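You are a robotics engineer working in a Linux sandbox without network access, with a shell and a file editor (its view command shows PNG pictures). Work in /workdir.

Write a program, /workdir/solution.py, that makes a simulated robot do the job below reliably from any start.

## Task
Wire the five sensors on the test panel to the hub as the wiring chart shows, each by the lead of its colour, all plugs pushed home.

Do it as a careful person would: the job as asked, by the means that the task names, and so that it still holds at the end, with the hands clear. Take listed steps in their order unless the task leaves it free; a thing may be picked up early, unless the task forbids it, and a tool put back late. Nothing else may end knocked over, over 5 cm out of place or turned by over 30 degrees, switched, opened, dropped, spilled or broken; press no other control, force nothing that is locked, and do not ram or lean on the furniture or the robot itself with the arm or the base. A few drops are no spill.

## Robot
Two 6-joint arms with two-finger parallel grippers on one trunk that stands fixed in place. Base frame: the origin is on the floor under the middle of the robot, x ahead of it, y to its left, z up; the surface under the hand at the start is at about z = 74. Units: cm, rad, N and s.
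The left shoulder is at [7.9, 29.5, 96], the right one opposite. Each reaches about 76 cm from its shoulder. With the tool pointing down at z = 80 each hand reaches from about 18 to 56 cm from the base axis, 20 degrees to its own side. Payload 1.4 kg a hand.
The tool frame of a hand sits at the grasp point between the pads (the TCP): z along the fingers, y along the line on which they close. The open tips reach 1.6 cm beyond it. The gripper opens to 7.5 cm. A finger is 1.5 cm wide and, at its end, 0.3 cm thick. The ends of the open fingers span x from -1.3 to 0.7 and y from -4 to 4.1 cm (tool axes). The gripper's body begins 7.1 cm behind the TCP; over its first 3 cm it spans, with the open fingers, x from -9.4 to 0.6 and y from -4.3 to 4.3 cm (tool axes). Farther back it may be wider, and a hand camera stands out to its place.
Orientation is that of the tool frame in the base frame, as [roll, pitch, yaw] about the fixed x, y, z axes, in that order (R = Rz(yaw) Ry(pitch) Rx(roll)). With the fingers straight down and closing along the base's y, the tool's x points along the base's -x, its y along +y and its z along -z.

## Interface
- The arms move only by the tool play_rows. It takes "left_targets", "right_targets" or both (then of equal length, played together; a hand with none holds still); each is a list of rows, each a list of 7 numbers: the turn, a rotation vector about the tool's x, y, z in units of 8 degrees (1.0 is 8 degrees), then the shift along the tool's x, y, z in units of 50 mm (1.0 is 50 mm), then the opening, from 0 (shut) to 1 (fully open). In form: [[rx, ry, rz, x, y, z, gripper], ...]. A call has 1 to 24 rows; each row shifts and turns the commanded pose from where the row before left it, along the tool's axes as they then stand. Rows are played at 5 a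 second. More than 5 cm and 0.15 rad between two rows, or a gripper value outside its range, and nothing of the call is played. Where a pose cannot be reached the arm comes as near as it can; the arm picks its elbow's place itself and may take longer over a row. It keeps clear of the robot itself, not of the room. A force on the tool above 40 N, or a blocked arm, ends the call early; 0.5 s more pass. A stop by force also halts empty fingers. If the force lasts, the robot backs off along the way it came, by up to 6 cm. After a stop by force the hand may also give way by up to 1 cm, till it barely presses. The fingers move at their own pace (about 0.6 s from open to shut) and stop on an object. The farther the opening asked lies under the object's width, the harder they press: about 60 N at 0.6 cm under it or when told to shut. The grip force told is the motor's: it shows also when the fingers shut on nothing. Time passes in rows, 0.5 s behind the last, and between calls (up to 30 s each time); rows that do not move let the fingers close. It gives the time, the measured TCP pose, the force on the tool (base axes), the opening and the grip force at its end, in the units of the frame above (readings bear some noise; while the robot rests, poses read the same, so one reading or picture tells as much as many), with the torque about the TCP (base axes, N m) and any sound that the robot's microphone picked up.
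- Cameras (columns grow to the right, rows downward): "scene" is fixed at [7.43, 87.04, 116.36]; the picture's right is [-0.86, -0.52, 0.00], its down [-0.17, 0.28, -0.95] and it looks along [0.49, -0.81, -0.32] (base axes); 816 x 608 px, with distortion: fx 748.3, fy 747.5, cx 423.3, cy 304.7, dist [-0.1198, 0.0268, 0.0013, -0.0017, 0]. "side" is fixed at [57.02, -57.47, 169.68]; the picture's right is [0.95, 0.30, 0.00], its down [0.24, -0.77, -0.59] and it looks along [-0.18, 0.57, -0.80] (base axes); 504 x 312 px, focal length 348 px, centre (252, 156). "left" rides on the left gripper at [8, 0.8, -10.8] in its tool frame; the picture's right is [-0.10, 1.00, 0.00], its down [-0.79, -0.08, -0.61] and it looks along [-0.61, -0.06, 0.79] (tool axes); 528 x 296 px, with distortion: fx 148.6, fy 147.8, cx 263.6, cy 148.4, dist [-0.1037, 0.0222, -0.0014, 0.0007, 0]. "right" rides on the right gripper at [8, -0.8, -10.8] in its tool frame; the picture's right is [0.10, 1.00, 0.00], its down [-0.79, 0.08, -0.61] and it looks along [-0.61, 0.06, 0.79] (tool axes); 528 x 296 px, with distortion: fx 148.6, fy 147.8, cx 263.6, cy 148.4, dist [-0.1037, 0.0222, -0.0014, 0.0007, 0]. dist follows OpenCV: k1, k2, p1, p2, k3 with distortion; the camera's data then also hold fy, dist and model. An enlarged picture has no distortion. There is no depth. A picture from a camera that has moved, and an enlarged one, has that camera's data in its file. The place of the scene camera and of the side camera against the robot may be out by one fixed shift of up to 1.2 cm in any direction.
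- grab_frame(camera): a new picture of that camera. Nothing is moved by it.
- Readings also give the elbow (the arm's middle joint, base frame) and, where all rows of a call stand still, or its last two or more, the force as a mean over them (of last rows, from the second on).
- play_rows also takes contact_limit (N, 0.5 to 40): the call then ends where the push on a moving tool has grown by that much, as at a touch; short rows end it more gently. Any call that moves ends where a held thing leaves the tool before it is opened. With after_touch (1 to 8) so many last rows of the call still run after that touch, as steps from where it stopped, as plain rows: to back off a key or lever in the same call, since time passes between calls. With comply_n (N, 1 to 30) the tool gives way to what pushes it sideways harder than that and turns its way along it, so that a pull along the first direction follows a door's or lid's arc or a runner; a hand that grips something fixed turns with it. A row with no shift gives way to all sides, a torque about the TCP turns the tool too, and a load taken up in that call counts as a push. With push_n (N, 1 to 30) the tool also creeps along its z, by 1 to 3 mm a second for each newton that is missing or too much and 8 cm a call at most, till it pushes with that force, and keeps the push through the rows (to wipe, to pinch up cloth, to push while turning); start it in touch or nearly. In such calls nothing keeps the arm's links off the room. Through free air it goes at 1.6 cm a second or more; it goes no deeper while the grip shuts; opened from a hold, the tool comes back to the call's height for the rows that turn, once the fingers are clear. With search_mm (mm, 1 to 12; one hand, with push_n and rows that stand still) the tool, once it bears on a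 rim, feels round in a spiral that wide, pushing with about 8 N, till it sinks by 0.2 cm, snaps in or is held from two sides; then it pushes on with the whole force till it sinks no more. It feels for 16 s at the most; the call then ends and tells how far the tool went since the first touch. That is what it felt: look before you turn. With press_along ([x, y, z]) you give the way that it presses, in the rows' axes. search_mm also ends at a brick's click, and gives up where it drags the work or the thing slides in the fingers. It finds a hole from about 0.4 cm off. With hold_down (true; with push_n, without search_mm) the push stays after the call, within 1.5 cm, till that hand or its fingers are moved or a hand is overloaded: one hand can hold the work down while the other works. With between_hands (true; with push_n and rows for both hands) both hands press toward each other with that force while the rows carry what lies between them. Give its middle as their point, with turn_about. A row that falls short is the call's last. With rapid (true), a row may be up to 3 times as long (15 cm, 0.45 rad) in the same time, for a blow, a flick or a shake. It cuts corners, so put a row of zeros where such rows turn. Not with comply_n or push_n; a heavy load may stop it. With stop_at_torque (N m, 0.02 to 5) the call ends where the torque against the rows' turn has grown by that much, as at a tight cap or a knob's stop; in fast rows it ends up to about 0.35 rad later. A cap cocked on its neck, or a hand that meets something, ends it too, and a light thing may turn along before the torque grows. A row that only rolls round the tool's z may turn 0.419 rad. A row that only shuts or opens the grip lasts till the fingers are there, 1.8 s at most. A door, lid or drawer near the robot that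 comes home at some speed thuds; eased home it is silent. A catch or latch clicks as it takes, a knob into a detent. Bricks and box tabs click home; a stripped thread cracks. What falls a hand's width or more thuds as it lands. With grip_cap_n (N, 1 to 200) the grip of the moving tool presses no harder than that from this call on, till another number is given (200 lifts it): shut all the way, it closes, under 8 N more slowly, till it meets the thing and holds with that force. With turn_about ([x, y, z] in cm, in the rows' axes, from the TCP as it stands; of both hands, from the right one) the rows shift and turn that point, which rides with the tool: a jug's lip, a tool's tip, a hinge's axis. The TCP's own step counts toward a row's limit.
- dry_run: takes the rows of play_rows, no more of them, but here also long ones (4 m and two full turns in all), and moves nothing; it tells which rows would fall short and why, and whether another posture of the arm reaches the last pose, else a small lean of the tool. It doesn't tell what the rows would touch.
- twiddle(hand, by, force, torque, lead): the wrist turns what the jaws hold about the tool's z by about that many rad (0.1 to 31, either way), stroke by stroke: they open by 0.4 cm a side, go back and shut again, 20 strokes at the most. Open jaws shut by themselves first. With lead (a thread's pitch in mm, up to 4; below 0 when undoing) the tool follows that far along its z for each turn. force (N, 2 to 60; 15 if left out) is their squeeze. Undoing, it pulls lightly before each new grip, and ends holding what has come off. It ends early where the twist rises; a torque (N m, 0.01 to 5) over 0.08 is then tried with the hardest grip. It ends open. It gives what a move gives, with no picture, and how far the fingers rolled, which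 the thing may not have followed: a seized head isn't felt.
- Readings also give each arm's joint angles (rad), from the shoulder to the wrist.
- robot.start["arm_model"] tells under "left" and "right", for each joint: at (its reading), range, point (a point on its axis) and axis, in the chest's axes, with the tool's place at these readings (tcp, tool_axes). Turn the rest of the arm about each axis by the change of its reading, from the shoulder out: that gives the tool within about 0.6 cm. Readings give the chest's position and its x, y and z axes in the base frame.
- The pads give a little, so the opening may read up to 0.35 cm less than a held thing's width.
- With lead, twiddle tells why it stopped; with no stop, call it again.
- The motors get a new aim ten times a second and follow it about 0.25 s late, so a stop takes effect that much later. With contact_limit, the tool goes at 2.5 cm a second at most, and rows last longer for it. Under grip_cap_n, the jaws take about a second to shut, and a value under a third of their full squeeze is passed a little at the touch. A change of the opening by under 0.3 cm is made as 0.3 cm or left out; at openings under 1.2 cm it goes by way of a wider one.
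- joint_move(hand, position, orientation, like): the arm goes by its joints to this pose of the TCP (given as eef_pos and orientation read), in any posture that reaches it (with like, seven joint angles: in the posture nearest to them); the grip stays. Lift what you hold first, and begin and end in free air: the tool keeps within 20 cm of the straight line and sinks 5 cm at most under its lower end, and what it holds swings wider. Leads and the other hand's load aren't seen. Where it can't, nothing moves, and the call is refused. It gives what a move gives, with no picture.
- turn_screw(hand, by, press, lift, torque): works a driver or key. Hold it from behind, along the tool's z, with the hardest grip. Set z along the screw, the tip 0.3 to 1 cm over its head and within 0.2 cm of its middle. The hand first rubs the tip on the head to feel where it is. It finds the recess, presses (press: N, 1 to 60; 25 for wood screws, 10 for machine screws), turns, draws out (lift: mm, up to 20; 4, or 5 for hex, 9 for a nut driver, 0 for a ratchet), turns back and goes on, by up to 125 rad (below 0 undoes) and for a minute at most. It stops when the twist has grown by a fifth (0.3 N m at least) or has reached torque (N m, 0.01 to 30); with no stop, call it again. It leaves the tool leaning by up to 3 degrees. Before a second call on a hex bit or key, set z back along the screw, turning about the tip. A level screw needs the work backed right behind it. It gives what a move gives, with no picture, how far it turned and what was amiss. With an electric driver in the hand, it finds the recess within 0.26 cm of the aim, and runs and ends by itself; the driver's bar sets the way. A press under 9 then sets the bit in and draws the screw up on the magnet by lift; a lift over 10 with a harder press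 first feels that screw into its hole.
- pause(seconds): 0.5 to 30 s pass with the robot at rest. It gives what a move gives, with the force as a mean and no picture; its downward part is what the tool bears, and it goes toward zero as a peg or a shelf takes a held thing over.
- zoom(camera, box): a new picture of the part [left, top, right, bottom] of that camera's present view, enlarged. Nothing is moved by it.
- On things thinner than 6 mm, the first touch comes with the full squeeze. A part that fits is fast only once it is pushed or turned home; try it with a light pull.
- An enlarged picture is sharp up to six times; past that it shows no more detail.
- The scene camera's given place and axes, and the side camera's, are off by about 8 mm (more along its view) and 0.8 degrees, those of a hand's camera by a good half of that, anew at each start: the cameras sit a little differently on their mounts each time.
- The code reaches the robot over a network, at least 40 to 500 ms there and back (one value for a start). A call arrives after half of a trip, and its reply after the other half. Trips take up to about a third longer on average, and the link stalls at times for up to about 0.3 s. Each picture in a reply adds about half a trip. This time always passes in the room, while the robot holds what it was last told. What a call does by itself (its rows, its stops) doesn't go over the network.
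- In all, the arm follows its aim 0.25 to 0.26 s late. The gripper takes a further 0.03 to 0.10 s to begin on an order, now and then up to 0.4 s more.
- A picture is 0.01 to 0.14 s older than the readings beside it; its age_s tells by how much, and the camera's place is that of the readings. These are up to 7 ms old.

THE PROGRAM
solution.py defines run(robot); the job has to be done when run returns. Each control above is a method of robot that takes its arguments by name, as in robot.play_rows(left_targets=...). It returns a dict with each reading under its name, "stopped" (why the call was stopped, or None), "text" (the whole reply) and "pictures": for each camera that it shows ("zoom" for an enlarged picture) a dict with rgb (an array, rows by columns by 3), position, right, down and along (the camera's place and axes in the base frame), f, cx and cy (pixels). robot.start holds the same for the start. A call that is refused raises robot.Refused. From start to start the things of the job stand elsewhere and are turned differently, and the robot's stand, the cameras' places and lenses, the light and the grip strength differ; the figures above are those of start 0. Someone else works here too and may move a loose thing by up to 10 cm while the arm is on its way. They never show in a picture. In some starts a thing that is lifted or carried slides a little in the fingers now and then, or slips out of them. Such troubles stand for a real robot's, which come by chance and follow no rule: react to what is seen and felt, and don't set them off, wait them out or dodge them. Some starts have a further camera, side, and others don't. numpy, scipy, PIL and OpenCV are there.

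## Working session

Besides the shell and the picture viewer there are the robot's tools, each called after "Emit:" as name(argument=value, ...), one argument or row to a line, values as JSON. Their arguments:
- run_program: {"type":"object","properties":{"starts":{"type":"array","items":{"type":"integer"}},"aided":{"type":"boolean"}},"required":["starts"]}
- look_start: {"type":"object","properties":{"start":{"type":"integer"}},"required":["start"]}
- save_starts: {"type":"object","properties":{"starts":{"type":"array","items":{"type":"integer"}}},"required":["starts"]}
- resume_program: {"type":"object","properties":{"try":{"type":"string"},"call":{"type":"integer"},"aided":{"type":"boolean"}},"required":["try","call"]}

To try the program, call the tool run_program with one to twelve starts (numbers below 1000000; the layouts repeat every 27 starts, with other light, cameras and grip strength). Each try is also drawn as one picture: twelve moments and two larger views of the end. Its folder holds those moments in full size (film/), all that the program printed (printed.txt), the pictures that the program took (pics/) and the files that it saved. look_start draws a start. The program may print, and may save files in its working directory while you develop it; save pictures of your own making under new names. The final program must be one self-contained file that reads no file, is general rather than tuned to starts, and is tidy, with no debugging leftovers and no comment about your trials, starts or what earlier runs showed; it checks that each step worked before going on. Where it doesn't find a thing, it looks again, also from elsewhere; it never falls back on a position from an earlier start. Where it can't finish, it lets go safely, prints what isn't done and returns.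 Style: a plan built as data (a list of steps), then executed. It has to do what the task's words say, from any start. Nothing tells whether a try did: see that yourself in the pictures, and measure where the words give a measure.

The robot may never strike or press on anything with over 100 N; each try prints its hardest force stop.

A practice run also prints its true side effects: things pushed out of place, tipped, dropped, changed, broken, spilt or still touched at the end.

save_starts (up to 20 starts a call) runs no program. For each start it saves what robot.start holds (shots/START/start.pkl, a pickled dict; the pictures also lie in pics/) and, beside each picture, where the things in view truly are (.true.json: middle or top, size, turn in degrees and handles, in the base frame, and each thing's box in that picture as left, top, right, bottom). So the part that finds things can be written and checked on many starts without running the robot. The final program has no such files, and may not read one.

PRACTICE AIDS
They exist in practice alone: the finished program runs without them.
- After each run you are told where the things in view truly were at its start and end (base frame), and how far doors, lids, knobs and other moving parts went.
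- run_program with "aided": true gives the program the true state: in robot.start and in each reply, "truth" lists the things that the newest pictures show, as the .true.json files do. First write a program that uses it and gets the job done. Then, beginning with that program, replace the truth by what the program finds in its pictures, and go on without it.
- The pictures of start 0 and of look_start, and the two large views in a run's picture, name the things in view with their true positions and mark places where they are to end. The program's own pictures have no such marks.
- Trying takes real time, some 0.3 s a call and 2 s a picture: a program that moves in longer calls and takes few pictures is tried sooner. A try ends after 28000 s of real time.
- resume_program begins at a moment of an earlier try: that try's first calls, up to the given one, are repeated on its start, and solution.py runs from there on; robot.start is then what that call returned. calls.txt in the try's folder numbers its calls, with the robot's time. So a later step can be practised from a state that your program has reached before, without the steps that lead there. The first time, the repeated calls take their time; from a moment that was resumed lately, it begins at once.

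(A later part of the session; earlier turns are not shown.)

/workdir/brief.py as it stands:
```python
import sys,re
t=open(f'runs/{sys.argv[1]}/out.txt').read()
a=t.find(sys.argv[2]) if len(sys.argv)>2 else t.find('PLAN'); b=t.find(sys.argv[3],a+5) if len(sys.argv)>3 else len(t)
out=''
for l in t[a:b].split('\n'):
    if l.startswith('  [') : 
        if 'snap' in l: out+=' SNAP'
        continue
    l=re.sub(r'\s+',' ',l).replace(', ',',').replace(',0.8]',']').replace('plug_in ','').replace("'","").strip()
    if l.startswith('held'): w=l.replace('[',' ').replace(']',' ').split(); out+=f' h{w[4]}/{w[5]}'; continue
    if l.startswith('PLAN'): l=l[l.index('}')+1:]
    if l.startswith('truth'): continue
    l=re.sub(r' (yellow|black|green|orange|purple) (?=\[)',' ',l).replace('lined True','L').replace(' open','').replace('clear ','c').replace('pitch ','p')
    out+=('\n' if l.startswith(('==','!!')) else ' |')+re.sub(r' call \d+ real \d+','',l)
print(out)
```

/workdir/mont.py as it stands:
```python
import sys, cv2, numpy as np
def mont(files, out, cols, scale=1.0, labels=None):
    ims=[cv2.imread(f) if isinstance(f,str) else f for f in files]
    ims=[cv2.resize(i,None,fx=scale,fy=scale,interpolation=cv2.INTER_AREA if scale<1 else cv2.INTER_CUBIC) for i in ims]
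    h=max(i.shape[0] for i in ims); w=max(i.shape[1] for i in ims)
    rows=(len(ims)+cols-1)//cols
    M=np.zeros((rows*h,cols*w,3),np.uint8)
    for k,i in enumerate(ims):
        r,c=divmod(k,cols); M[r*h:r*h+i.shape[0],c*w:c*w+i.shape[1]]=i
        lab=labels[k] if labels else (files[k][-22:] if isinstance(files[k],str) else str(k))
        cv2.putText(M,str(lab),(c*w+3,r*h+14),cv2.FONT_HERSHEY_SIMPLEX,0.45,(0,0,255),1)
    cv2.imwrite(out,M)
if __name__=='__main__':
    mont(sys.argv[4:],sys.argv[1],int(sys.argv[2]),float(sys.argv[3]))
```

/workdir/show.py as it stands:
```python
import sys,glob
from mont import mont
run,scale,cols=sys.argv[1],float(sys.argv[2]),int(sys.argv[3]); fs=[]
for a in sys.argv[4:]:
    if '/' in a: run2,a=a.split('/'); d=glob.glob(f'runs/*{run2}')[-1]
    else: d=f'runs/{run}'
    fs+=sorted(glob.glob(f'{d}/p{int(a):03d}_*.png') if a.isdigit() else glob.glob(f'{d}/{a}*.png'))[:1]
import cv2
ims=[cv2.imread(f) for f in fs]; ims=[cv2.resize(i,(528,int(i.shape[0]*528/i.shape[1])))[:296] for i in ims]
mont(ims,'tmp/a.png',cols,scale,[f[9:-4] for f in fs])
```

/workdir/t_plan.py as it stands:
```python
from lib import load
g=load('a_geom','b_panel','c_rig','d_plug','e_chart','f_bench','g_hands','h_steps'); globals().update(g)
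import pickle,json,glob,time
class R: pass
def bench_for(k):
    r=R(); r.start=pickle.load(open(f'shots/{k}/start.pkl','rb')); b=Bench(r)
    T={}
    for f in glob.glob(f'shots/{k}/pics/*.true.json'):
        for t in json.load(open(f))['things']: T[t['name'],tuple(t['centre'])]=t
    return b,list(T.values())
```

Emit:
run_program(
  starts=[116,118,119,121,122,123,127,128,129,131,132,133],
)

```text
start 116: the program ran to its end; ended at 581 s after 423 calls; force stops 1, the hardest at 40 N; side effects: none; picture: runs/020_start116/film.png
truly, at the start (base frame, cm): yellow lead middle [36.5, -6.8, 74.3]; yellow plug middle [46.0, -1.9, 74.7], turned -78.0 degrees; yellow plug middle [47.1, -7.4, 74.7], turned -78.0 degrees; orange lead middle [39.9, -29.6, 74.3]; orange plug middle [50.2, -32.4, 74.7], turned -120.0 degrees; orange plug middle [47.4, -37.2, 74.7], turned -120.0 degrees; green lead middle [36.7, 25.6, 74.3]; green plug middle [47.3, 26.2, 74.7], turned -102.0 degrees; green plug middle [46.1, 20.7, 74.7], turned -102.0 degrees; purple lead middle [33.1, 10.0, 74.3]; purple plug middle [43.7, 9.0, 74.7], turned -111.0 degrees; purple plug middle [41.7, 3.8, 74.7], turned -111.0 degrees; black lead middle [32.2, -14.9, 74.3]; black plug middle [42.6, -12.8, 74.7], turned -94.0 degrees; black plug middle [42.3, -18.4, 74.7], turned -94.0 degrees
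truly, at the end (base frame, cm): yellow lead middle [41.1, 7.4, 77.2]; yellow plug middle [47.6, 1.3, 78.0], turned 89.0 degrees; yellow plug middle [47.6, 15.4, 78.0], turned 92.0 degrees; orange lead middle [38.9, 0.0, 76.7]; orange plug middle [47.6, 10.5, 78.0], turned -89.0 degrees; orange plug middle [47.6, -10.1, 78.0], turned -91.0 degrees; green lead middle [40.5, -5.1, 77.2]; green plug middle [47.6, -15.5, 78.0], turned -91.0 degrees; green plug middle [47.6, 5.1, 78.0], turned -90.0 degrees; purple lead middle [39.5, -11.6, 76.8]; purple plug middle [47.6, -20.5, 78.0], turned -91.0 degrees; purple plug middle [47.6, -2.5, 78.0], turned -90.0 degrees; black lead middle [38.6, -15.9, 76.6]; black plug middle [47.6, -6.3, 78.0], turned -90.0 degrees; black plug middle [47.6, -25.5, 78.0], turned -91.0 degrees

start 118: the program ran to its end; ended at 511 s after 357 calls; force stops 0; side effects: none; picture: runs/020_start118/film.png
truly, at the start (base frame, cm): yellow lead middle [29.7, -1.6, 74.3]; yellow plug middle [40.3, -3.1, 74.7], turned -113.0 degrees; yellow plug middle [38.1, -8.3, 74.7], turned -113.0 degrees; orange lead middle [29.4, -35.3, 74.3]; orange plug middle [40.0, -36.0, 74.7], turned -109.0 degrees; orange plug middle [38.2, -41.3, 74.7], turned -109.0 degrees; green lead middle [33.6, 25.7, 74.3]; green plug middle [42.0, 32.3, 74.7], turned -67.0 degrees; green plug middle [44.2, 27.2, 74.7], turned -67.0 degrees; purple lead middle [34.8, 11.9, 74.3]; purple plug middle [45.5, 11.4, 74.7], turned -108.0 degrees; purple plug middle [43.7, 6.0, 74.7], turned -108.0 degrees; black lead middle [30.2, -12.4, 74.3]; black plug middle [40.6, -14.7, 74.7], turned -118.0 degrees; black plug middle [38.0, -19.7, 74.7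], turned -118.0 degrees; wiring chart middle [70.9, -3.9, 87.3], turned -86.0 degrees
truly, at the end (base frame, cm): yellow lead middle [39.2, 8.0, 76.7]; yellow plug middle [47.6, 1.3, 78.0], turned -90.0 degrees; yellow plug middle [47.6, 15.5, 78.0], turned -89.0 degrees; orange lead middle [39.0, 0.0, 76.5]; orange plug middle [47.6, 10.5, 78.0], turned -89.0 degrees; orange plug middle [47.6, -10.1, 78.0], turned -91.0 degrees; green lead middle [39.7, -5.2, 77.4]; green plug middle [47.6, -15.5, 78.0], turned -90.0 degrees; green plug middle [47.6, 5.1, 78.0], turned -90.0 degrees; purple lead middle [39.5, -11.6, 76.8]; purple plug middle [47.5, -20.5, 78.0], turned -90.0 degrees; purple plug middle [47.6, -2.5, 78.0], turned -90.0 degrees; black lead middle [38.6, -16.0, 76.5]; black plug middle [47.6, -6.3, 78.0], turned -89.0 degrees; black plug middle [47.5, -25.5, 78.0], turned -90.0 degrees

start 119: the program ran to its end; ended at 480 s after 360 calls; force stops 0; side effects: none; picture: runs/020_start119/film.png
truly, at the start (base frame, cm): yellow lead middle [30.3, -11.9, 74.3]; yellow plug middle [39.8, -7.1, 74.7], turned -79.0 degrees; yellow plug middle [40.9, -12.6, 74.7], turned -79.0 degrees; orange lead middle [39.4, -42.3, 74.3]; orange plug middle [49.2, -37.9, 74.7], turned -81.0 degrees; orange plug middle [50.1, -43.4, 74.7], turned -81.0 degrees; green lead middle [28.8, 24.2, 74.3]; green plug middle [39.5, 24.6, 74.7], turned -103.0 degrees; green plug middle [38.2, 19.1, 74.7], turned -103.0 degrees; purple lead middle [30.7, 6.8, 74.3]; purple plug middle [41.3, 5.9, 74.7], turned -110.0 degrees; purple plug middle [39.5, 0.7, 74.7], turned -110.0 degrees; black lead middle [33.6, -22.6, 74.3]; black plug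 middle [44.3, -23.1, 74.7], turned -108.0 degrees; black plug middle [42.6, -28.4, 74.7], turned -108.0 degrees; wiring chart middle [67.1, -4.0, 87.3], turned -93.0 degrees
truly, at the end (base frame, cm): yellow lead middle [39.3, 2.8, 76.6]; yellow plug middle [47.6, -3.7, 78.0], turned -90.0 degrees; yellow plug middle [47.6, 10.5, 78.0], turned -89.0 degrees; orange lead middle [39.0, -5.1, 76.5]; orange plug middle [47.6, 5.5, 78.0], turned -89.0 degrees; orange plug middle [47.6, -15.1, 78.0], turned -90.0 degrees; green lead middle [39.7, -10.2, 77.4]; green plug middle [47.5, -20.5, 78.0], turned -90.0 degrees; green plug middle [47.6, 0.1, 78.0], turned -89.0 degrees; purple lead middle [39.4, -16.7, 76.8]; purple plug middle [47.5, -25.5, 78.0], turned -89.0 degrees; purple plug middle [47.6, -7.6, 78.0], turned -88.0 degrees; black lead middle [38.6, -21.1, 76.5]; black plug middle [47.6, -11.3, 78.0], turned -89.0 degrees; black plug middle [47.5, -30.5, 78.0], turned -90.0 degrees

start 121: the program ran to its end; ended at 707 s after 408 calls; force stops 0; side effects: none; picture: runs/020_start121/film.png
truly, at the start (base frame, cm): yellow lead middle [34.8, -11.9, 74.3]; yellow plug middle [44.6, -7.9, 74.7], turned -83.0 degrees; yellow plug middle [45.4, -13.4, 74.7], turned -83.0 degrees; orange lead middle [42.1, -36.8, 74.3]; orange plug middle [52.3, -39.9, 74.7], turned -122.0 degrees; orange plug middle [49.4, -44.6, 74.7], turned -122.0 degrees; green lead middle [30.7, 19.3, 74.3]; green plug middle [41.3, 18.9, 74.7], turned -107.0 degrees; green plug middle [39.7, 13.6, 74.7], turned -107.0 degrees; purple lead middle [31.3, 1.4, 74.3]; purple plug middle [40.9, 6.2, 74.7], turned -79.0 degrees; purple plug middle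 [42.0, 0.7, 74.7], turned -79.0 degrees; black lead middle [31.6, -24.1, 74.3]; black plug middle [41.6, -20.6, 74.7], turned -85.0 degrees; black plug middle [42.1, -26.2, 74.7], turned -85.0 degrees; wiring chart middle [73.5, -22.2, 87.3], turned -83.0 degrees
truly, at the end (base frame, cm): yellow lead middle [39.2, 3.0, 76.8]; yellow plug middle [47.6, -3.7, 78.0], turned -90.0 degrees; yellow plug middle [47.6, 10.5, 78.0], turned -90.0 degrees; orange lead middle [39.0, -5.0, 76.4]; orange plug middle [47.6, 5.5, 78.0], turned -90.0 degrees; orange plug middle [47.6, -15.1, 78.0], turned -91.0 degrees; green lead middle [39.7, -10.1, 77.4]; green plug middle [47.6, -20.5, 78.0], turned -90.0 degrees; green plug middle [47.6, 0.1, 78.0], turned -90.0 degrees; purple lead middle [39.5, -16.6, 76.8]; purple plug middle [47.5, -25.5, 78.0], turned -90.0 degrees; purple plug middle [47.6, -7.5, 78.0], turned -90.0 degrees; black lead middle [38.6, -21.0, 76.5]; black plug middle [47.6, -11.3, 78.0], turned -90.0 degrees; black plug middle [47.5, -30.5, 78.1], turned -90.0 degrees
calibrate right - the right camera does not show its fingertips clearly
move_lead yellow 36.0 51.0 - the fingers stopped 1.2 cm short of the yellow plug

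start 122: the program ran to its end; ended at 635 s after 419 calls; force stops 0; side effects: none; picture: runs/020_start122/film.png
truly, at the start (base frame, cm): yellow lead middle [30.8, 4.1, 74.3]; yellow plug middle [41.4, 4.6, 74.7], turned -103.0 degrees; yellow plug middle [40.2, -0.9, 74.7], turned -103.0 degrees; orange lead middle [29.4, -27.8, 74.3]; orange plug middle [39.9, -25.5, 74.7], turned -93.0 degrees; orange plug middle [39.6, -31.1, 74.7], turned -93.0 degrees; green lead middle [32.9, 23.0, 74.3]; green plug middle [43.1, 25.9, 74.7], turned -89.0 degrees; green plug middle [43.2, 20.3, 74.7], turned -89.0 degrees; purple lead middle [28.6, 14.0, 74.3]; purple plug middle [39.0, 16.0, 74.7], turned -94.0 degrees; purple plug middle [38.6, 10.4, 74.7], turned -94.0 degrees; black lead middle [32.4, -18.4, 74.3]; black plug middle [42.0, -13.6, 74.7], turned -78.0 degrees; black plug middle [43.1, -19.1, 74.7], turned -78.0 degrees
truly, at the end (base frame, cm): yellow lead middle [39.2, 13.0, 76.8]; yellow plug middle [47.6, 6.3, 78.0], turned -90.0 degrees; yellow plug middle [47.5, 20.5, 78.0], turned -90.0 degrees; orange lead middle [39.0, 5.0, 76.5]; orange plug middle [47.6, 15.5, 78.0], turned -89.0 degrees; orange plug middle [47.6, -5.1, 78.0], turned -91.0 degrees; green lead middle [39.8, -0.2, 77.4]; green plug middle [47.6, -10.5, 78.0], turned -90.0 degrees; green plug middle [47.6, 10.1, 78.0], turned -89.0 degrees; purple lead middle [39.5, -6.6, 76.8]; purple plug middle [47.6, -15.5, 78.0], turned -90.0 degrees; purple plug middle [47.6, 2.5, 78.0], turned -90.0 degrees; black lead middle [38.6, -11.0, 76.3]; black plug middle [47.6, -1.3, 78.0], turned -89.0 degrees; black plug middle [47.5, -20.5, 78.0], turned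 -90.0 degrees

start 123: the program ran to its end; ended at 571 s after 441 calls; force stops 0; side effects: none; picture: runs/020_start123/film.png
truly, at the start (base frame, cm): yellow lead middle [40.9, 7.9, 74.3]; yellow plug middle [51.6, 9.6, 74.7], turned -99.0 degrees; yellow plug middle [50.7, 4.1, 74.7], turned -99.0 degrees; orange lead middle [34.0, -22.8, 74.3]; orange plug middle [44.5, -20.9, 74.7], turned -95.0 degrees; orange plug middle [44.0, -26.5, 74.7], turned -95.0 degrees; green lead middle [45.2, 32.8, 74.3]; green plug middle [52.7, 40.4, 74.7], turned -60.0 degrees; green plug middle [55.5, 35.5, 74.7], turned -60.0 degrees; purple lead middle [34.7, 19.0, 74.3]; purple plug middle [45.1, 16.9, 74.7], turned -116.0 degrees; purple plug middle [42.7, 11.9, 74.7], turned -116.0 degrees; black lead middle [39.6, -6.6, 74.3]; black plug middle [50.3, -5.7, 74.7], turned -100.0 degrees; black plug middle [49.3, -11.2, 74.7], turned -100.0 degrees
truly, at the end (base frame, cm): yellow lead middle [44.1, 17.8, 76.8]; yellow plug middle [52.6, 11.3, 78.0], turned -89.0 degrees; yellow plug middle [52.4, 25.4, 78.0], turned -88.0 degrees; orange lead middle [43.9, 9.9, 76.5]; orange plug middle [52.6, 20.4, 78.0], turned -88.0 degrees; orange plug middle [52.6, -0.1, 78.0], turned -91.0 degrees; green lead middle [44.9, 4.7, 77.3]; green plug middle [52.6, -5.5, 78.0], turned -89.0 degrees; green plug middle [52.5, 15.0, 78.0], turned -88.0 degrees; purple lead middle [44.4, -1.8, 76.8]; purple plug middle [52.6, -10.5, 78.0], turned -89.0 degrees; purple plug middle [52.6, 7.5, 78.0], turned -89.0 degrees; black lead middle [43.7, -6.1, 76.2]; black plug middle [52.6, 3.6, 78.0], turned -88.0 degrees; black plug middle [52.6, -15.5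, 78.0], turned -90.0 degrees
plug_in green C 1 - the green plug did not snap into C

start 127: the program ran to its end; ended at 661 s after 404 calls; force stops 0; side effects: none; picture: runs/020_start127/film.png
truly, at the start (base frame, cm): yellow lead middle [34.7, -4.1, 74.4]; yellow plug middle [45.6, -2.0, 74.8], turned -90.0 degrees; yellow plug middle [44.4, -7.1, 74.7], turned -89.0 degrees; orange lead middle [34.8, -34.8, 74.3]; orange plug middle [45.4, -33.4, 74.7], turned -98.0 degrees; orange plug middle [44.6, -39.0, 74.7], turned -98.0 degrees; green lead middle [36.6, 24.6, 74.3]; green plug middle [46.9, 21.7, 74.7], turned -121.0 degrees; green plug middle [44.0, 16.9, 74.7], turned -121.0 degrees; purple lead middle [34.3, -2.2, 74.6]; purple plug middle [36.9, 7.6, 74.7], turned -34.0 degrees; purple plug middle [43.7, 4.7, 74.7], turned -46.0 degrees; black lead middle [33.7, -15.6, 74.3]; black plug middle [44.2, -14.1, 74.7], turned -97.0 degrees; black plug middle [43.6, -19.7, 74.7], turned -97.0 degrees
truly, at the end (base frame, cm): yellow lead middle [44.2, 8.0, 76.9]; yellow plug middle [52.6, 1.3, 78.0], turned -90.0 degrees; yellow plug middle [52.6, 15.5, 78.0], turned -89.0 degrees; orange lead middle [43.8, 0.0, 77.0]; orange plug middle [52.6, 10.5, 78.0], turned -89.0 degrees; orange plug middle [52.6, -10.1, 78.0], turned -90.0 degrees; green lead middle [44.8, -5.1, 77.9]; green plug middle [52.6, -15.5, 78.1], turned -90.0 degrees; green plug middle [52.6, 5.1, 78.0], turned -90.0 degrees; purple lead middle [43.4, -11.3, 77.0]; purple plug middle [52.6, -20.5, 78.1], turned 89.0 degrees; purple plug middle [52.6, -2.5, 78.0], turned 90.0 degrees; black lead middle [43.5, -15.9, 76.7]; black plug middle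 [52.6, -6.3, 78.0], turned -90.0 degrees; black plug middle [52.5, -25.5, 78.1], turned -90.0 degrees
plug_in green C 1 - the fingers stopped 1.1 cm short of the green plug

start 128: the program ran to its end; ended at 630 s after 446 calls; force stops 0; side effects: none; picture: runs/020_start128/film.png
truly, at the start (base frame, cm): yellow lead middle [37.9, -4.5, 74.6]; yellow plug middle [46.8, -1.6, 74.9], turned 116.0 degrees; yellow plug middle [48.0, -7.0, 74.7], turned 69.0 degrees; orange lead middle [39.5, -26.6, 74.3]; orange plug middle [49.6, -30.0, 74.7], turned -123.0 degrees; orange plug middle [46.6, -34.6, 74.7], turned -123.0 degrees; green lead middle [33.8, 21.6, 74.3]; green plug middle [44.1, 24.2, 74.7], turned -91.0 degrees; green plug middle [44.0, 18.6, 74.7], turned -91.0 degrees; purple lead middle [39.5, 6.3, 74.3]; purple plug middle [49.7, 9.3, 74.7], turned -89.0 degrees; purple plug middle [49.9, 3.7, 74.7], turned -89.0 degrees; black lead middle [38.7, -16.6, 74.3]; black plug middle [48.9, -18.1, 74.7], turned -115.0 degrees; black plug middle [47.3, -23.6, 74.7], turned -117.0 degrees
truly, at the end (base frame, cm): yellow lead middle [44.3, 8.9, 77.5]; yellow plug middle [52.6, 15.5, 78.0], turned 91.0 degrees; yellow plug middle [52.6, 1.4, 78.1], turned 90.0 degrees; orange lead middle [44.0, 0.0, 76.5]; orange plug middle [52.6, 10.5, 78.0], turned -90.0 degrees; orange plug middle [52.6, -10.1, 78.0], turned -90.0 degrees; green lead middle [44.6, -5.1, 77.5]; green plug middle [52.6, -15.5, 78.0], turned -90.0 degrees; green plug middle [52.6, 5.1, 78.0], turned -90.0 degrees; purple lead middle [44.5, -11.6, 76.8]; purple plug middle [52.5, -20.5, 78.0], turned -90.0 degrees; purple plug middle [52.6, -2.5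, 78.0], turned -90.0 degrees; black lead middle [43.6, -16.0, 76.4]; black plug middle [52.6, -6.3, 78.0], turned -90.0 degrees; black plug middle [52.5, -25.5, 78.0], turned -90.0 degrees
plug_in yellow 2 1 - the yellow plug did not snap into 2

start 129: the program ran to its end; ended at 493 s after 394 calls; force stops 0; side effects: none; picture: runs/020_start129/film.png
truly, at the start (base frame, cm): yellow lead middle [31.6, 5.4, 74.3]; yellow plug middle [41.8, 2.4, 74.7], turned -121.0 degrees; yellow plug middle [38.9, -2.4, 74.7], turned -121.0 degrees; orange lead middle [38.8, -29.0, 74.3]; orange plug middle [49.2, -31.8, 74.7], turned -120.0 degrees; orange plug middle [46.3, -36.6, 74.7], turned -120.0 degrees; green lead middle [33.0, 35.1, 74.3]; green plug middle [43.7, 34.6, 74.7], turned -108.0 degrees; green plug middle [42.0, 29.3, 74.7], turned -108.0 degrees; purple lead middle [31.7, 16.6, 74.3]; purple plug middle [42.4, 16.7, 74.7], turned -104.0 degrees; purple plug middle [41.0, 11.3, 74.7], turned -104.0 degrees; black lead middle [32.7, -19.7, 74.3]; black plug middle [41.1, -13.2, 74.7], turned -67.0 degrees; black plug middle [43.3, -18.3, 74.7], turned -67.0 degrees
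truly, at the end (base frame, cm): yellow lead middle [39.2, 13.0, 76.8]; yellow plug middle [47.6, 6.3, 78.0], turned -90.0 degrees; yellow plug middle [47.5, 20.5, 78.1], turned -90.0 degrees; orange lead middle [39.0, 5.0, 76.4]; orange plug middle [47.6, 15.5, 78.0], turned -90.0 degrees; orange plug middle [47.6, -5.1, 78.0], turned -90.0 degrees; green lead middle [39.7, -0.1, 77.3]; green plug middle [47.6, -10.5, 78.0], turned -90.0 degrees; green plug middle [47.6, 10.1, 78.0], turned -90.0 degrees; purple lead middle [39.5, -6.6, 76.8]; purple plug middle [47.6, -15.5, 78.0], turned -90.0 degrees; purple plug middle [47.6, 2.5, 78.0], turned -90.0 degrees; black lead middle [38.6, -11.0, 76.5]; black plug middle [47.6, -1.3, 78.0], turned -90.0 degrees; black plug middle [47.6, -20.5, 78.0], turned -90.0 degrees

start 131: the program ran to its end; ended at 536 s after 352 calls; force stops 0; side effects: none; picture: runs/020_start131/film.png
truly, at the start (base frame, cm): yellow lead middle [33.6, -11.6, 74.3]; yellow plug middle [43.6, -7.9, 74.7], turned -85.0 degrees; yellow plug middle [44.1, -13.5, 74.7], turned -85.0 degrees; orange lead middle [31.1, -43.8, 74.3]; orange plug middle [38.8, -36.4, 74.7], turned -61.0 degrees; orange plug middle [41.5, -41.3, 74.7], turned -61.0 degrees; green lead middle [35.5, 11.5, 74.3]; green plug middle [43.3, 18.8, 74.7], turned -62.0 degrees; green plug middle [45.9, 13.8, 74.7], turned -62.0 degrees; purple lead middle [25.9, -3.7, 74.3]; purple plug middle [34.8, 2.2, 74.7], turned -72.0 degrees; purple plug middle [36.5, -3.1, 74.7], turned -72.0 degrees; black lead middle [35.6, -20.7, 74.3]; black plug middle [46.1, -19.0, 74.7], turned -96.0 degrees; black plug middle [45.6, -24.5, 74.7], turned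 -96.0 degrees
truly, at the end (base frame, cm): yellow lead middle [39.2, 3.0, 76.8]; yellow plug middle [47.6, -3.7, 78.0], turned -90.0 degrees; yellow plug middle [47.6, 10.5, 78.0], turned -89.0 degrees; orange lead middle [39.0, -5.0, 76.5]; orange plug middle [47.6, 5.5, 78.0], turned -90.0 degrees; orange plug middle [47.6, -15.1, 78.0], turned -90.0 degrees; green lead middle [39.7, -10.1, 77.5]; green plug middle [47.6, -20.5, 78.0], turned -90.0 degrees; green plug middle [47.6, 0.1, 78.0], turned -90.0 degrees; purple lead middle [39.4, -16.7, 76.8]; purple plug middle [47.5, -25.5, 78.0], turned -90.0 degrees; purple plug middle [47.6, -7.5, 78.0], turned -90.0 degrees; black lead middle [38.6, -21.0, 76.5]; black plug middle [47.6, -11.3, 78.0], turned -90.0 degrees; black plug middle [47.5, -30.5, 78.0], turned -90.0 degrees

start 132: the program ran to its end; ended at 552 s after 299 calls; force stops 0; side effects: none; picture: runs/020_start132/film.png
truly, at the start (base frame, cm): yellow lead middle [30.2, -11.5, 74.3]; yellow plug middle [39.6, -6.3, 74.7], turned -76.0 degrees; yellow plug middle [40.9, -11.8, 74.7], turned -76.0 degrees; orange lead middle [45.3, -49.2, 74.3]; orange plug middle [53.2, -42.0, 74.7], turned -63.0 degrees; orange plug middle [55.8, -47.0, 74.7], turned -63.0 degrees; green lead middle [42.9, 27.1, 74.3]; green plug middle [53.2, 24.1, 74.7], turned -121.0 degrees; green plug middle [50.3, 19.3, 74.7], turned -121.0 degrees; purple lead middle [29.4, 1.6, 74.3]; purple plug middle [39.2, 5.8, 74.7], turned -82.0 degrees; purple plug middle [39.9, 0.2, 74.7], turned -82.0 degrees; black lead middle [33.3, -25.2, 74.3]; black plug middle [43.4, -21.7, 74.7], turned -86.0 degrees; black plug middle [43.8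, -27.3, 74.7], turned -86.0 degrees
truly, at the end (base frame, cm): yellow lead middle [25.3, 36.9, 74.3]; yellow plug middle [34.2, 42.2, 74.7], turned -78.0 degrees; yellow plug middle [36.6, 35.7, 74.7], turned -83.0 degrees; orange lead middle [32.9, -13.7, 75.6]; orange plug middle [29.0, -0.6, 74.7], turned -2.0 degrees; orange plug middle [47.6, -15.1, 78.0], turned -90.0 degrees; green lead middle [42.9, 27.1, 74.3]; green plug middle [53.2, 24.1, 74.7], turned -121.0 degrees; green plug middle [50.3, 19.3, 74.7], turned -121.0 degrees; purple lead middle [39.6, -16.8, 76.9]; purple plug middle [47.6, -25.5, 78.1], turned -91.0 degrees; purple plug middle [47.6, -7.5, 78.0], turned -89.0 degrees; black lead middle [38.6, -21.1, 76.8]; black plug middle [47.6, -11.3, 78.1], turned -89.0 degrees; black plug middle [47.6, -30.5, 78.1], turned -90.0 degrees
plug_in orange B 1 - the right hand did not get where it was sent
plug_in orange B 1 - the right hand did not get where it was sent
plug_in orange B 1 - the left hand did not get where it was sent
plug_in orange B 1 - the right hand did not get where it was sent
plug_in orange B 1 - the left hand did not get where it was sent
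plug_in orange B 1 - the right hand did not get where it was sent
plug_in orange B 1 - the right hand did not get where it was sent
plug_in orange B 1 - the right hand did not get where it was sent
aborted

start 133: the program ran to its end; ended at 611 s after 426 calls; force stops 0; side effects: none; picture: runs/020_start133/film.png
truly, at the start (base frame, cm): yellow lead middle [32.2, -5.0, 74.5]; yellow plug middle [42.4, -4.4, 74.8], turned -102.0 degrees; yellow plug middle [42.2, -9.6, 74.7], turned -101.0 degrees; orange lead middle [40.3, -31.0, 74.3]; orange plug middle [50.3, -34.7, 74.7], turned -126.0 degrees; orange plug middle [47.1, -39.3, 74.7], turned -126.0 degrees; green lead middle [55.2, 19.7, 74.5]; green plug middle [64.9, 19.3, 74.7], turned -95.0 degrees; green plug middle [64.4, 13.7, 74.7], turned -95.0 degrees; purple lead middle [30.9, 2.4, 74.5]; purple plug middle [39.0, 9.7, 74.7], turned -62.0 degrees; purple plug middle [40.9, 4.6, 74.7], turned -61.0 degrees; black lead middle [30.6, -14.2, 74.3]; black plug middle [41.1, -16.0, 74.7], turned -115.0 degrees; black plug middle [38.8, -21.1, 74.7], turned -115.0 degrees
truly, at the end (base frame, cm): yellow lead middle [30.0, 34.1, 74.3]; yellow plug middle [35.8, 44.0, 74.7], turned -49.0 degrees; yellow plug middle [42.1, 33.2, 74.7], turned -79.0 degrees; orange lead middle [38.9, 0.1, 76.8]; orange plug middle [47.6, 10.5, 78.0], turned -90.0 degrees; orange plug middle [47.6, -10.1, 78.1], turned -90.0 degrees; green lead middle [55.2, 19.7, 74.5]; green plug middle [64.9, 19.3, 74.7], turned -95.0 degrees; green plug middle [64.4, 13.7, 74.7], turned -95.0 degrees; purple lead middle [39.3, -11.4, 77.6]; purple plug middle [47.5, -2.5, 78.0], turned 91.0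 degrees; purple plug middle [47.5, -20.5, 78.0], turned 90.0 degrees; black lead middle [38.4, -16.1, 76.5]; black plug middle [47.5, -6.4, 77.9], turned -87.0 degrees; black plug middle [47.5, -25.5, 78.0], turned -90.0 degrees; wiring chart middle [73.6, -13.7, 87.3], turned -88.0 degrees
plug_in purple D 1 - the fingers stopped 2.1 cm short of the purple plug
plug_in purple D 1 - the fingers stopped 1.6 cm short of the purple plug
plug_in purple D 1 - the fingers stopped 3.4 cm short of the purple plug
plug_in purple D 1 - the fingers stopped 1.8 cm short of the purple plug
plug_in purple D 1 - the fingers stopped 2.0 cm short of the purple plug
plug_in green 1 1 - no arm can bring the green plug to 1
plug_in green 1 1 - no arm can bring the green plug to 1
plug_in green 1 1 - no arm can bring the green plug to 1
aborted
```

```bash
cd /workdir; python3 brief.py 020_start132 "== plug_in orange 5" | cut -c1-500; grep -n -A14 "== plug_in orange B 1 0" runs/020_start132/out.txt | cut -c1-240; echo; python3 brief.py 020_start133 | sed -E 's/ h-?[0-9.]+\/[0-9.]+//g' | cut -c1-600
```

```text
== orange 5 1 0 |saw 81 [([3.6,-35.0],27),([6.1,-40.0],27)] |placed 86 [0.19 0.04 0. ] p0 c0.72 None |took right [0] 3.0 [ 0.02 0. -0.07] p0 h-0.03/0.71 h0./0.72 h0.03/0.73 |L 0.0 [-1.71 -0.05 0.04] SNAP
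== orange B 1 0 |saw 91 [([-19.9,6.0],88)]
!! FAILED the right hand did not get where it was sent
== orange B 1 1 |saw 93 [([-20.0,5.7],88)]
!! FAILED the right hand did not get where it was sent
== orange B 1 2 |saw 95 [([-20.0,5.8],88)]
!! FAILED the left hand did not get where it was sent
== orange B 1 3 |saw 97 [([-20.1,5.8],88)]
!! FAILED the right hand did not get where it was sent
== orange B 1 4 |saw 99 [([-20.0,5.7],87)]
!! FAILED the left hand did not get where it was sent
== orange B 1 5 |saw 101 [([-20.1,5.8],88)]
!! FAILED the right hand did not get where it was sent
== inspect 0 |depth 103 4 black -0.01 |depth 103 3 purple -0.01 |depth 103 5 orange -0.08 |depth 104 P black -0.01 |depth 104 D purple -0.06 | [(plug_in,orange,B,1),(plug_in,green,1,1),(plug_in,green,C,1),(plug_in,yellow,A,1),(plug_in,yellow,2,1)]
== orange B 1 0 |saw 105 [([-20.0,5.9],88)]
!! FAILED the right hand did not get where it was sent
== orange B 1 1 |saw 107 [([-19.9,5.8],88)]
!! FAILED the right hand did not get where it was sent
== orange B 1 2 |END calls 299 real 1164 |
207:== plug_in orange B 1 0 call 231 real 927
208-  [232 t=411.7 play_rows r n=9 ] [39.75, 0.27, 91.3] F=[-1.44, -1.12, -0.58] gap=2.38  ['stops so far: 6']
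209-  [234 t=416.3 play_rows r n=14 ] [29.17, -41.78, 95.91] F=[-0.08, -0.29, -0.36] gap=2.38  ['stops so far: 6']
210-  [235 t=419.6 play_rows l n=12 ] [32.29, 3.96, 92.07] F=[-1.45, 1.03, -0.79] gap=2.38  ['stops so far: 6']
211-   saw 91 orange [([-19.9, 6.0, 0.8], 88)]
212-  [238 t=424.7 play_rows l n=13 ] [28.86, 42.76, 96.25] F=[-1.06, -0.41, -0.58] gap=2.38  ['stops so far: 6']
213-  [239 t=429.2 play_rows r n=18 ] [15.94, -0.07, 88.42] F=[-0.5, -0.7, 2.3] gap=2.99  ["right hand out of reach, approached as far as the arm can: row 17 (row 17: the arm would meet the robot's body; short by 2.1 cm and 0.0 rad)", 'stop
214-  [240 t=430.4 play_rows r n=2 ] [15.94, -0.07, 88.42] F=[0.1, -0.9, 3.6] gap=2.95  ["right hand out of reach, approached as far as the arm can: row 1 (row 1: the arm would meet the robot's body; short by 3.4 cm and 0.035 rad)", 'stops 
215-  [241 t=431.6 play_rows r n=2 ] [15.93, -0.07, 88.42] F=[1.6, -0.5, 4.3] gap=2.95  ["right hand out of reach, approached as far as the arm can: row 1 (row 1: the arm would meet the robot's body; short by 3.0 cm and 0.035 rad)", 'stops 
216-!! FAILED the right hand did not get where it was sent
217-== plug_in orange B 1 1 call 242 real 963
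218-  [243 t=436.7 play_rows r n=17 ] [29.01, -0.19, 89.64] F=[-0.82, -0.67, -0.29] gap=2.38  ['stops so far: 6']
219-   saw 93 orange [([-20.0, 5.7, 0.8], 88)]
220-  [246 t=443.1 play_rows r n=17 ] [16.06, 0.15, 88.01] F=[1.3, 0.5, 0.8] gap=2.95  ["right hand out of reach, approached as far as the arm can: row 15 (row 15: the arm would meet the robot's body; short by 0.7 cm and 0.0 rad)", 'stops s
221-  [247 t=444.2 play_rows r n=2 ] [16.05, 0.15, 88.01] F=[-0.2, 0.8, -0.2] gap=2.95  ["right hand out of reach, approached as far as the arm can: row 1 (row 1: the arm would meet the robot's body; short by 3.2 cm and 0.017 rad)", 'stops 
--
265:== plug_in orange B 1 0 call 285 real 1120
266-  [286 t=528.6 play_rows r n=11 ] [28.83, -0.09, 91.36] F=[-1.03, -1.23, -0.38] gap=2.38  ['stops so far: 6']
267-   saw 105 orange [([-20.0, 5.9, 0.8], 88)]
268-  [289 t=534.3 play_rows r n=18 ] [16.09, -0.04, 88.4] F=[0.2, 0.0, 4.0] gap=2.99  ["right hand out of reach, approached as far as the arm can: row 16 (row 16: the arm would meet the robot's body; short by 0.7 cm and 0.0 rad)", 'stops s
269-  [290 t=535.5 play_rows r n=2 ] [16.07, -0.03, 88.41] F=[0.1, -0.4, 3.5] gap=2.99  ["right hand out of reach, approached as far as the arm can: row 1 (row 1: the arm would meet the robot's body; short by 3.4 cm and 0.017 rad)", 'stops 
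270-  [291 t=536.6 play_rows r n=2 ] [16.07, -0.03, 88.41] F=[-0.2, -0.4, 3.4] gap=2.99  ["right hand out of reach, approached as far as the arm can: row 1 (row 1: the arm would meet the robot's body; short by 3.2 cm and 0.017 rad)", 'stops
271-!! FAILED the right hand did not get where it was sent
272-== plug_in orange B 1 1 call 292 real 1141
273-  [293 t=541.8 play_rows r n=17 ] [29.15, -0.08, 89.87] F=[-0.4, -0.49, -0.05] gap=2.38  ['stops so far: 6']
274-   saw 107 orange [([-19.9, 5.8, 0.8], 88)]
275-  [296 t=548.3 play_rows r n=17 ] [15.79, -0.06, 88.03] F=[0.9, 0.4, 0.7] gap=2.99  ["right hand out of reach, approached as far as the arm can: row 15 (row 15: the arm would meet the robot's body; short by 0.7 cm and 0.0 rad)", 'stops 
276-  [297 t=549.5 play_rows r n=2 ] [15.76, -0.05, 88.03] F=[0.2, 0.7, 0.7] gap=2.99  ["right hand out of reach, approached as far as the arm can: row 1 (row 1: the arm would meet the robot's body; short by 3.3 cm and 0.017 rad)", 'stops s
277-  [298 t=550.7 play_rows r n=2 ] [15.75, -0.05, 88.03] F=[-0.4, 0.8, 0.1] gap=2.99  ["right hand out of reach, approached as far as the arm can: row 1 (row 1: the arm would meet the robot's body; short by 3.0 cm and 0.017 rad)", 'stops 
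278-!! FAILED the right hand did not get where it was sent
279-== plug_in orange B 1 2 call 299 real 1164

 | [(move_lead,yellow,36.0,51.0),(plug_in,black,P,1),(plug_in,black,4,1),(plug_in,purple,3,1),(plug_in,purple,D,1),(plug_in,orange,5,1),(plug_in,orange,B,1),(plug_in,green,1,1),(plug_in,green,C,1),(plug_in,yellow,A,1),(plug_in,yellow,2,1)]
== move_lead yellow 36.0 51.0 0 |saw 34 [([-7.8,-7.0],-11),([-7.7,-1.8],-12)] |placed 39 [0.25 0.16 0. ] p0 c0.71 None |took left [0] 3.0 [ 0.2 0. -0.07] p0 |put ([-8.0,36.0],0) |saw 40 [([-13.9,46.1],41),([-7.9,35.8],10)]
== black P 1 0 |saw 43 [([-11.2,-18.3],-24),([-8.9,-13.2],-25)] |placed 48 [0.04 0.11 0. ] p0 c0.53 None |took right [0] 3.0 [-0.09 0. -0.07] p-0 |L 0.0 [-1.69 -0.03 -0.04] |L 0.2 [-1.69 0.11 0.17] SNAP
== black 4 1 0 |saw 57 [([-7.9,-14.3],30)] |placed 61 [ 0.12 -0.08 0. ] p0 c0.58 None |took right [0] 3.0 [-0.16 0. -0.07] p-0 |L 0.0 [-1.7 0.01 0.08] SNAP
== purple 3 1 0 |saw 65 [([-17.6,1.8],-76),([-14.6,1.3],-89)] |placed 70 [0.12 0.08 0. ] p0 c0.70 None |took left [0] 3.0 [-0.11 0. -0.07] p-0 |L 0.0 [-1.72 -0.06 0.03] SNAP
== purple D 1 0 |saw 74 [([-5.7,-3.1],-62)] |placed 78 [0.31 0. 0. ] p0 c0.64 None
!! FAILED the fingers stopped 2.1 cm short of the purple plug
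== purple D 1 1 |saw 79 [([-5.7,-3.3],-61)] |placed 83 [0.06 0.04 0. ] p0 c0.54 None
!! FAILED the fingers stopped 1.6 cm short of the purple plug
== purple D 1 2 |saw 84 [([-5.8,-3.7],-65)] |placed 88 [0.06 0.04 0. ] p0 c0.60 None
!! FAILED the fingers stopped 3.4 cm short of the purple plug
== purple D 1 3 |saw 89 [([-5.8,-3.6],-65)] |placed 93 [0.13 0.04 0. ] p0 c0.57 None
!! FAILED the fingers stopped 1.8 cm short of the purple plug
== purple D 1 4 |saw 94 [([-5.9,-3.7],-65)] |placed 98 [0.05 0.05 0. ] p0 c0.55 None
!! FAILED the fingers stopped 2.0 cm short of the purple plug
== purple D 1 5 |saw 99 [([-5.7,-3.8],-67)] |placed 103 [0. 0.04 0. ] p0 c0.59 None |took left [24] 0.0 [-0.67 0. -0.25] p-2 |put ([-8.0,5.0],0) |saw 104 [([-5.6,7.8],31)] |placed 108 [-0.06 -0.08 0. ] p0 c0.71 None |took right [0] 3.0 [-0.08 0. -0.07] p1 |L 0.0 [-1.74 -0.04 -0.02] SNAP
== orange 5 1 0 |saw 112 [([-2.5,-36.3],-36),([0.7,-31.7],-36)] |NO SIGHT 116 |placed 117 [-0.06 0.16 0. ] p0 c0.70 None |took right [0] 3.0 [-0.06 0. -0.07] p-0 |L 0.0 [-1.74 -0.04 -0.05] |L 0.2 [-1.99 -0.05 0.18] SNAP
== orange B 1 0 |saw 126 [([-15.0,10.5],76)] |placed 130 [-0.12 0.04 0. ] p0 c0.73 None |took right [0] 3.0 [-0.33 0. -0.07] p0 |L 0.0 [-1.63 0.11 0.06] SNAP
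== green 1 1 0 |saw 135 [([15.0,22.1],-5)] |saw 137 [([14.9,22.0],-5)]
!! FAILED no arm can bring the green plug to 1
== green 1 1 1 |saw 139 [([15.0,22.1],-5)] |saw 141 [([14.9,22.0],-6)]
!! FAILED no arm can bring the green plug to 1
== green 1 1 2 |saw 143 [([15.0,22.2],-6)] |saw 145 [([15.0,22.1],-6)]
!! FAILED no arm can bring the green plug to 1
== green 1 1 3 |END calls 426 real 1339 |
```

View /workdir/runs/020_start133/film.png

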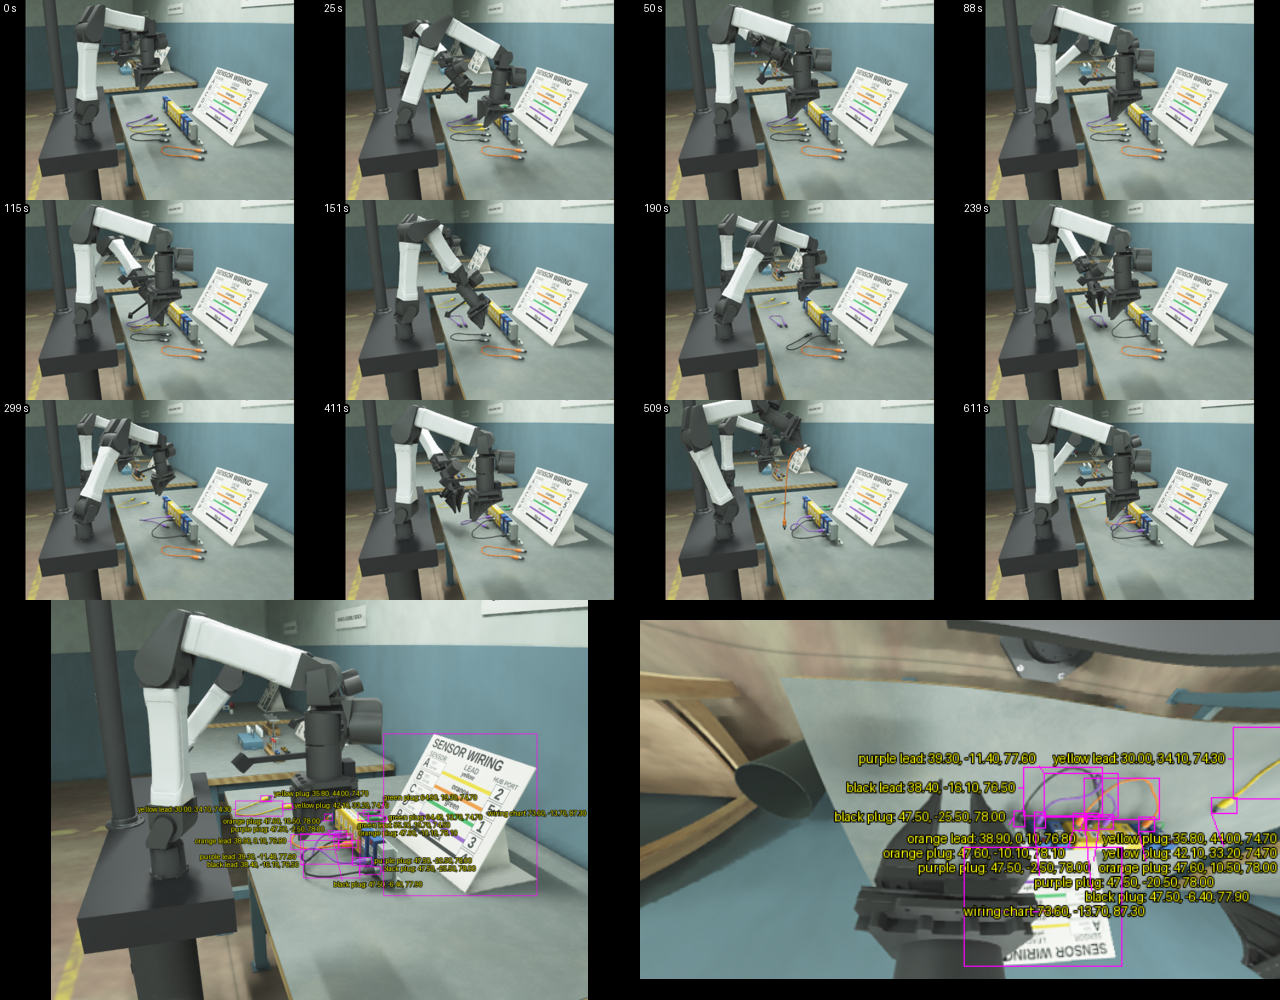

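```bash
cd /workdir; ls runs/020_start133 | grep -E "^p(074|075|076|077|078|13[3-7])|^f" | grep png; python3 show.py 020_start133 1.2 2 73 78 134 135; cat t_plan3.py; grep -n "BOX" src/*.py | head
```

```text
f078_scene.png
f083_scene.png
f088_scene.png
f093_scene.png
f098_scene.png
f138_scene.png
f142_scene.png
f146_scene.png
film.png
p074_look_down.png
p075_sightings.png
p076_size_up.png
p077_size_up.png
p078_size_up.png
p133_line_up.png
p134_line_up.png
p135_look_down.png
p136_sightings.png
p137_look_down.png
from t_plan import *
np.set_printoptions(precision=1,suppress=True,linewidth=170)
b,T=bench_for(0)
for px,py in ((48.9,7.5),(53.9,7.5),(53.9,-12.5),(48.9,-12.5)):
    b.rig.calibration.mean[:4]=[px,py,78,0]; b.seated={'P':'black','4':'black','3':'purple','D':'purple'}
    for x,y in ((-3,-39),(7,-39),(-12,-30)):
        t=time.time(); s=Sighting('orange',b.lying(x,y),None); w=way_in(b,'right',s,'5')
        print(px,py,x,y,arms_for(b,s.plug,'5'),w and [(b.place_of(p).round().tolist(),round(np.degrees(yaw_of(p))),round(np.degrees(pitch_of(p)))) for p in w[1:3]],'%.1fs'%(time.time()-t))
    b.seated={}
    for x,y in ((-4,-6),(-4,0),(-10,0)):
        t=time.time(); P=b.lying(x,y); w=high_way(b,'left',GRASP,P,b.lying(-9,40),46)
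        print('  yellow',x,y,can_take(b,'left',P@GRASP),w and [(b.place_of(p).round().tolist(),round(np.degrees(yaw_of(p))),round(np.degrees(pitch_of(p)))) for p in w[1:3]],'%.1fs'%(time.time()-t))
src/b_panel.py:6:PANEL_BOX = ([-0.2, -26.5, -4.5], [10.0, 21.5, 6.5])
src/e_chart.py:6:CHART_BOX = ([-24.5, -18.5, -1.0], [20.5, 22.0, 16.0])
src/f_bench.py:56:        fixed = [(self.rig.panel, PANEL_BOX)] + [(self.chart, CHART_BOX)] * (self.chart is not None)
```

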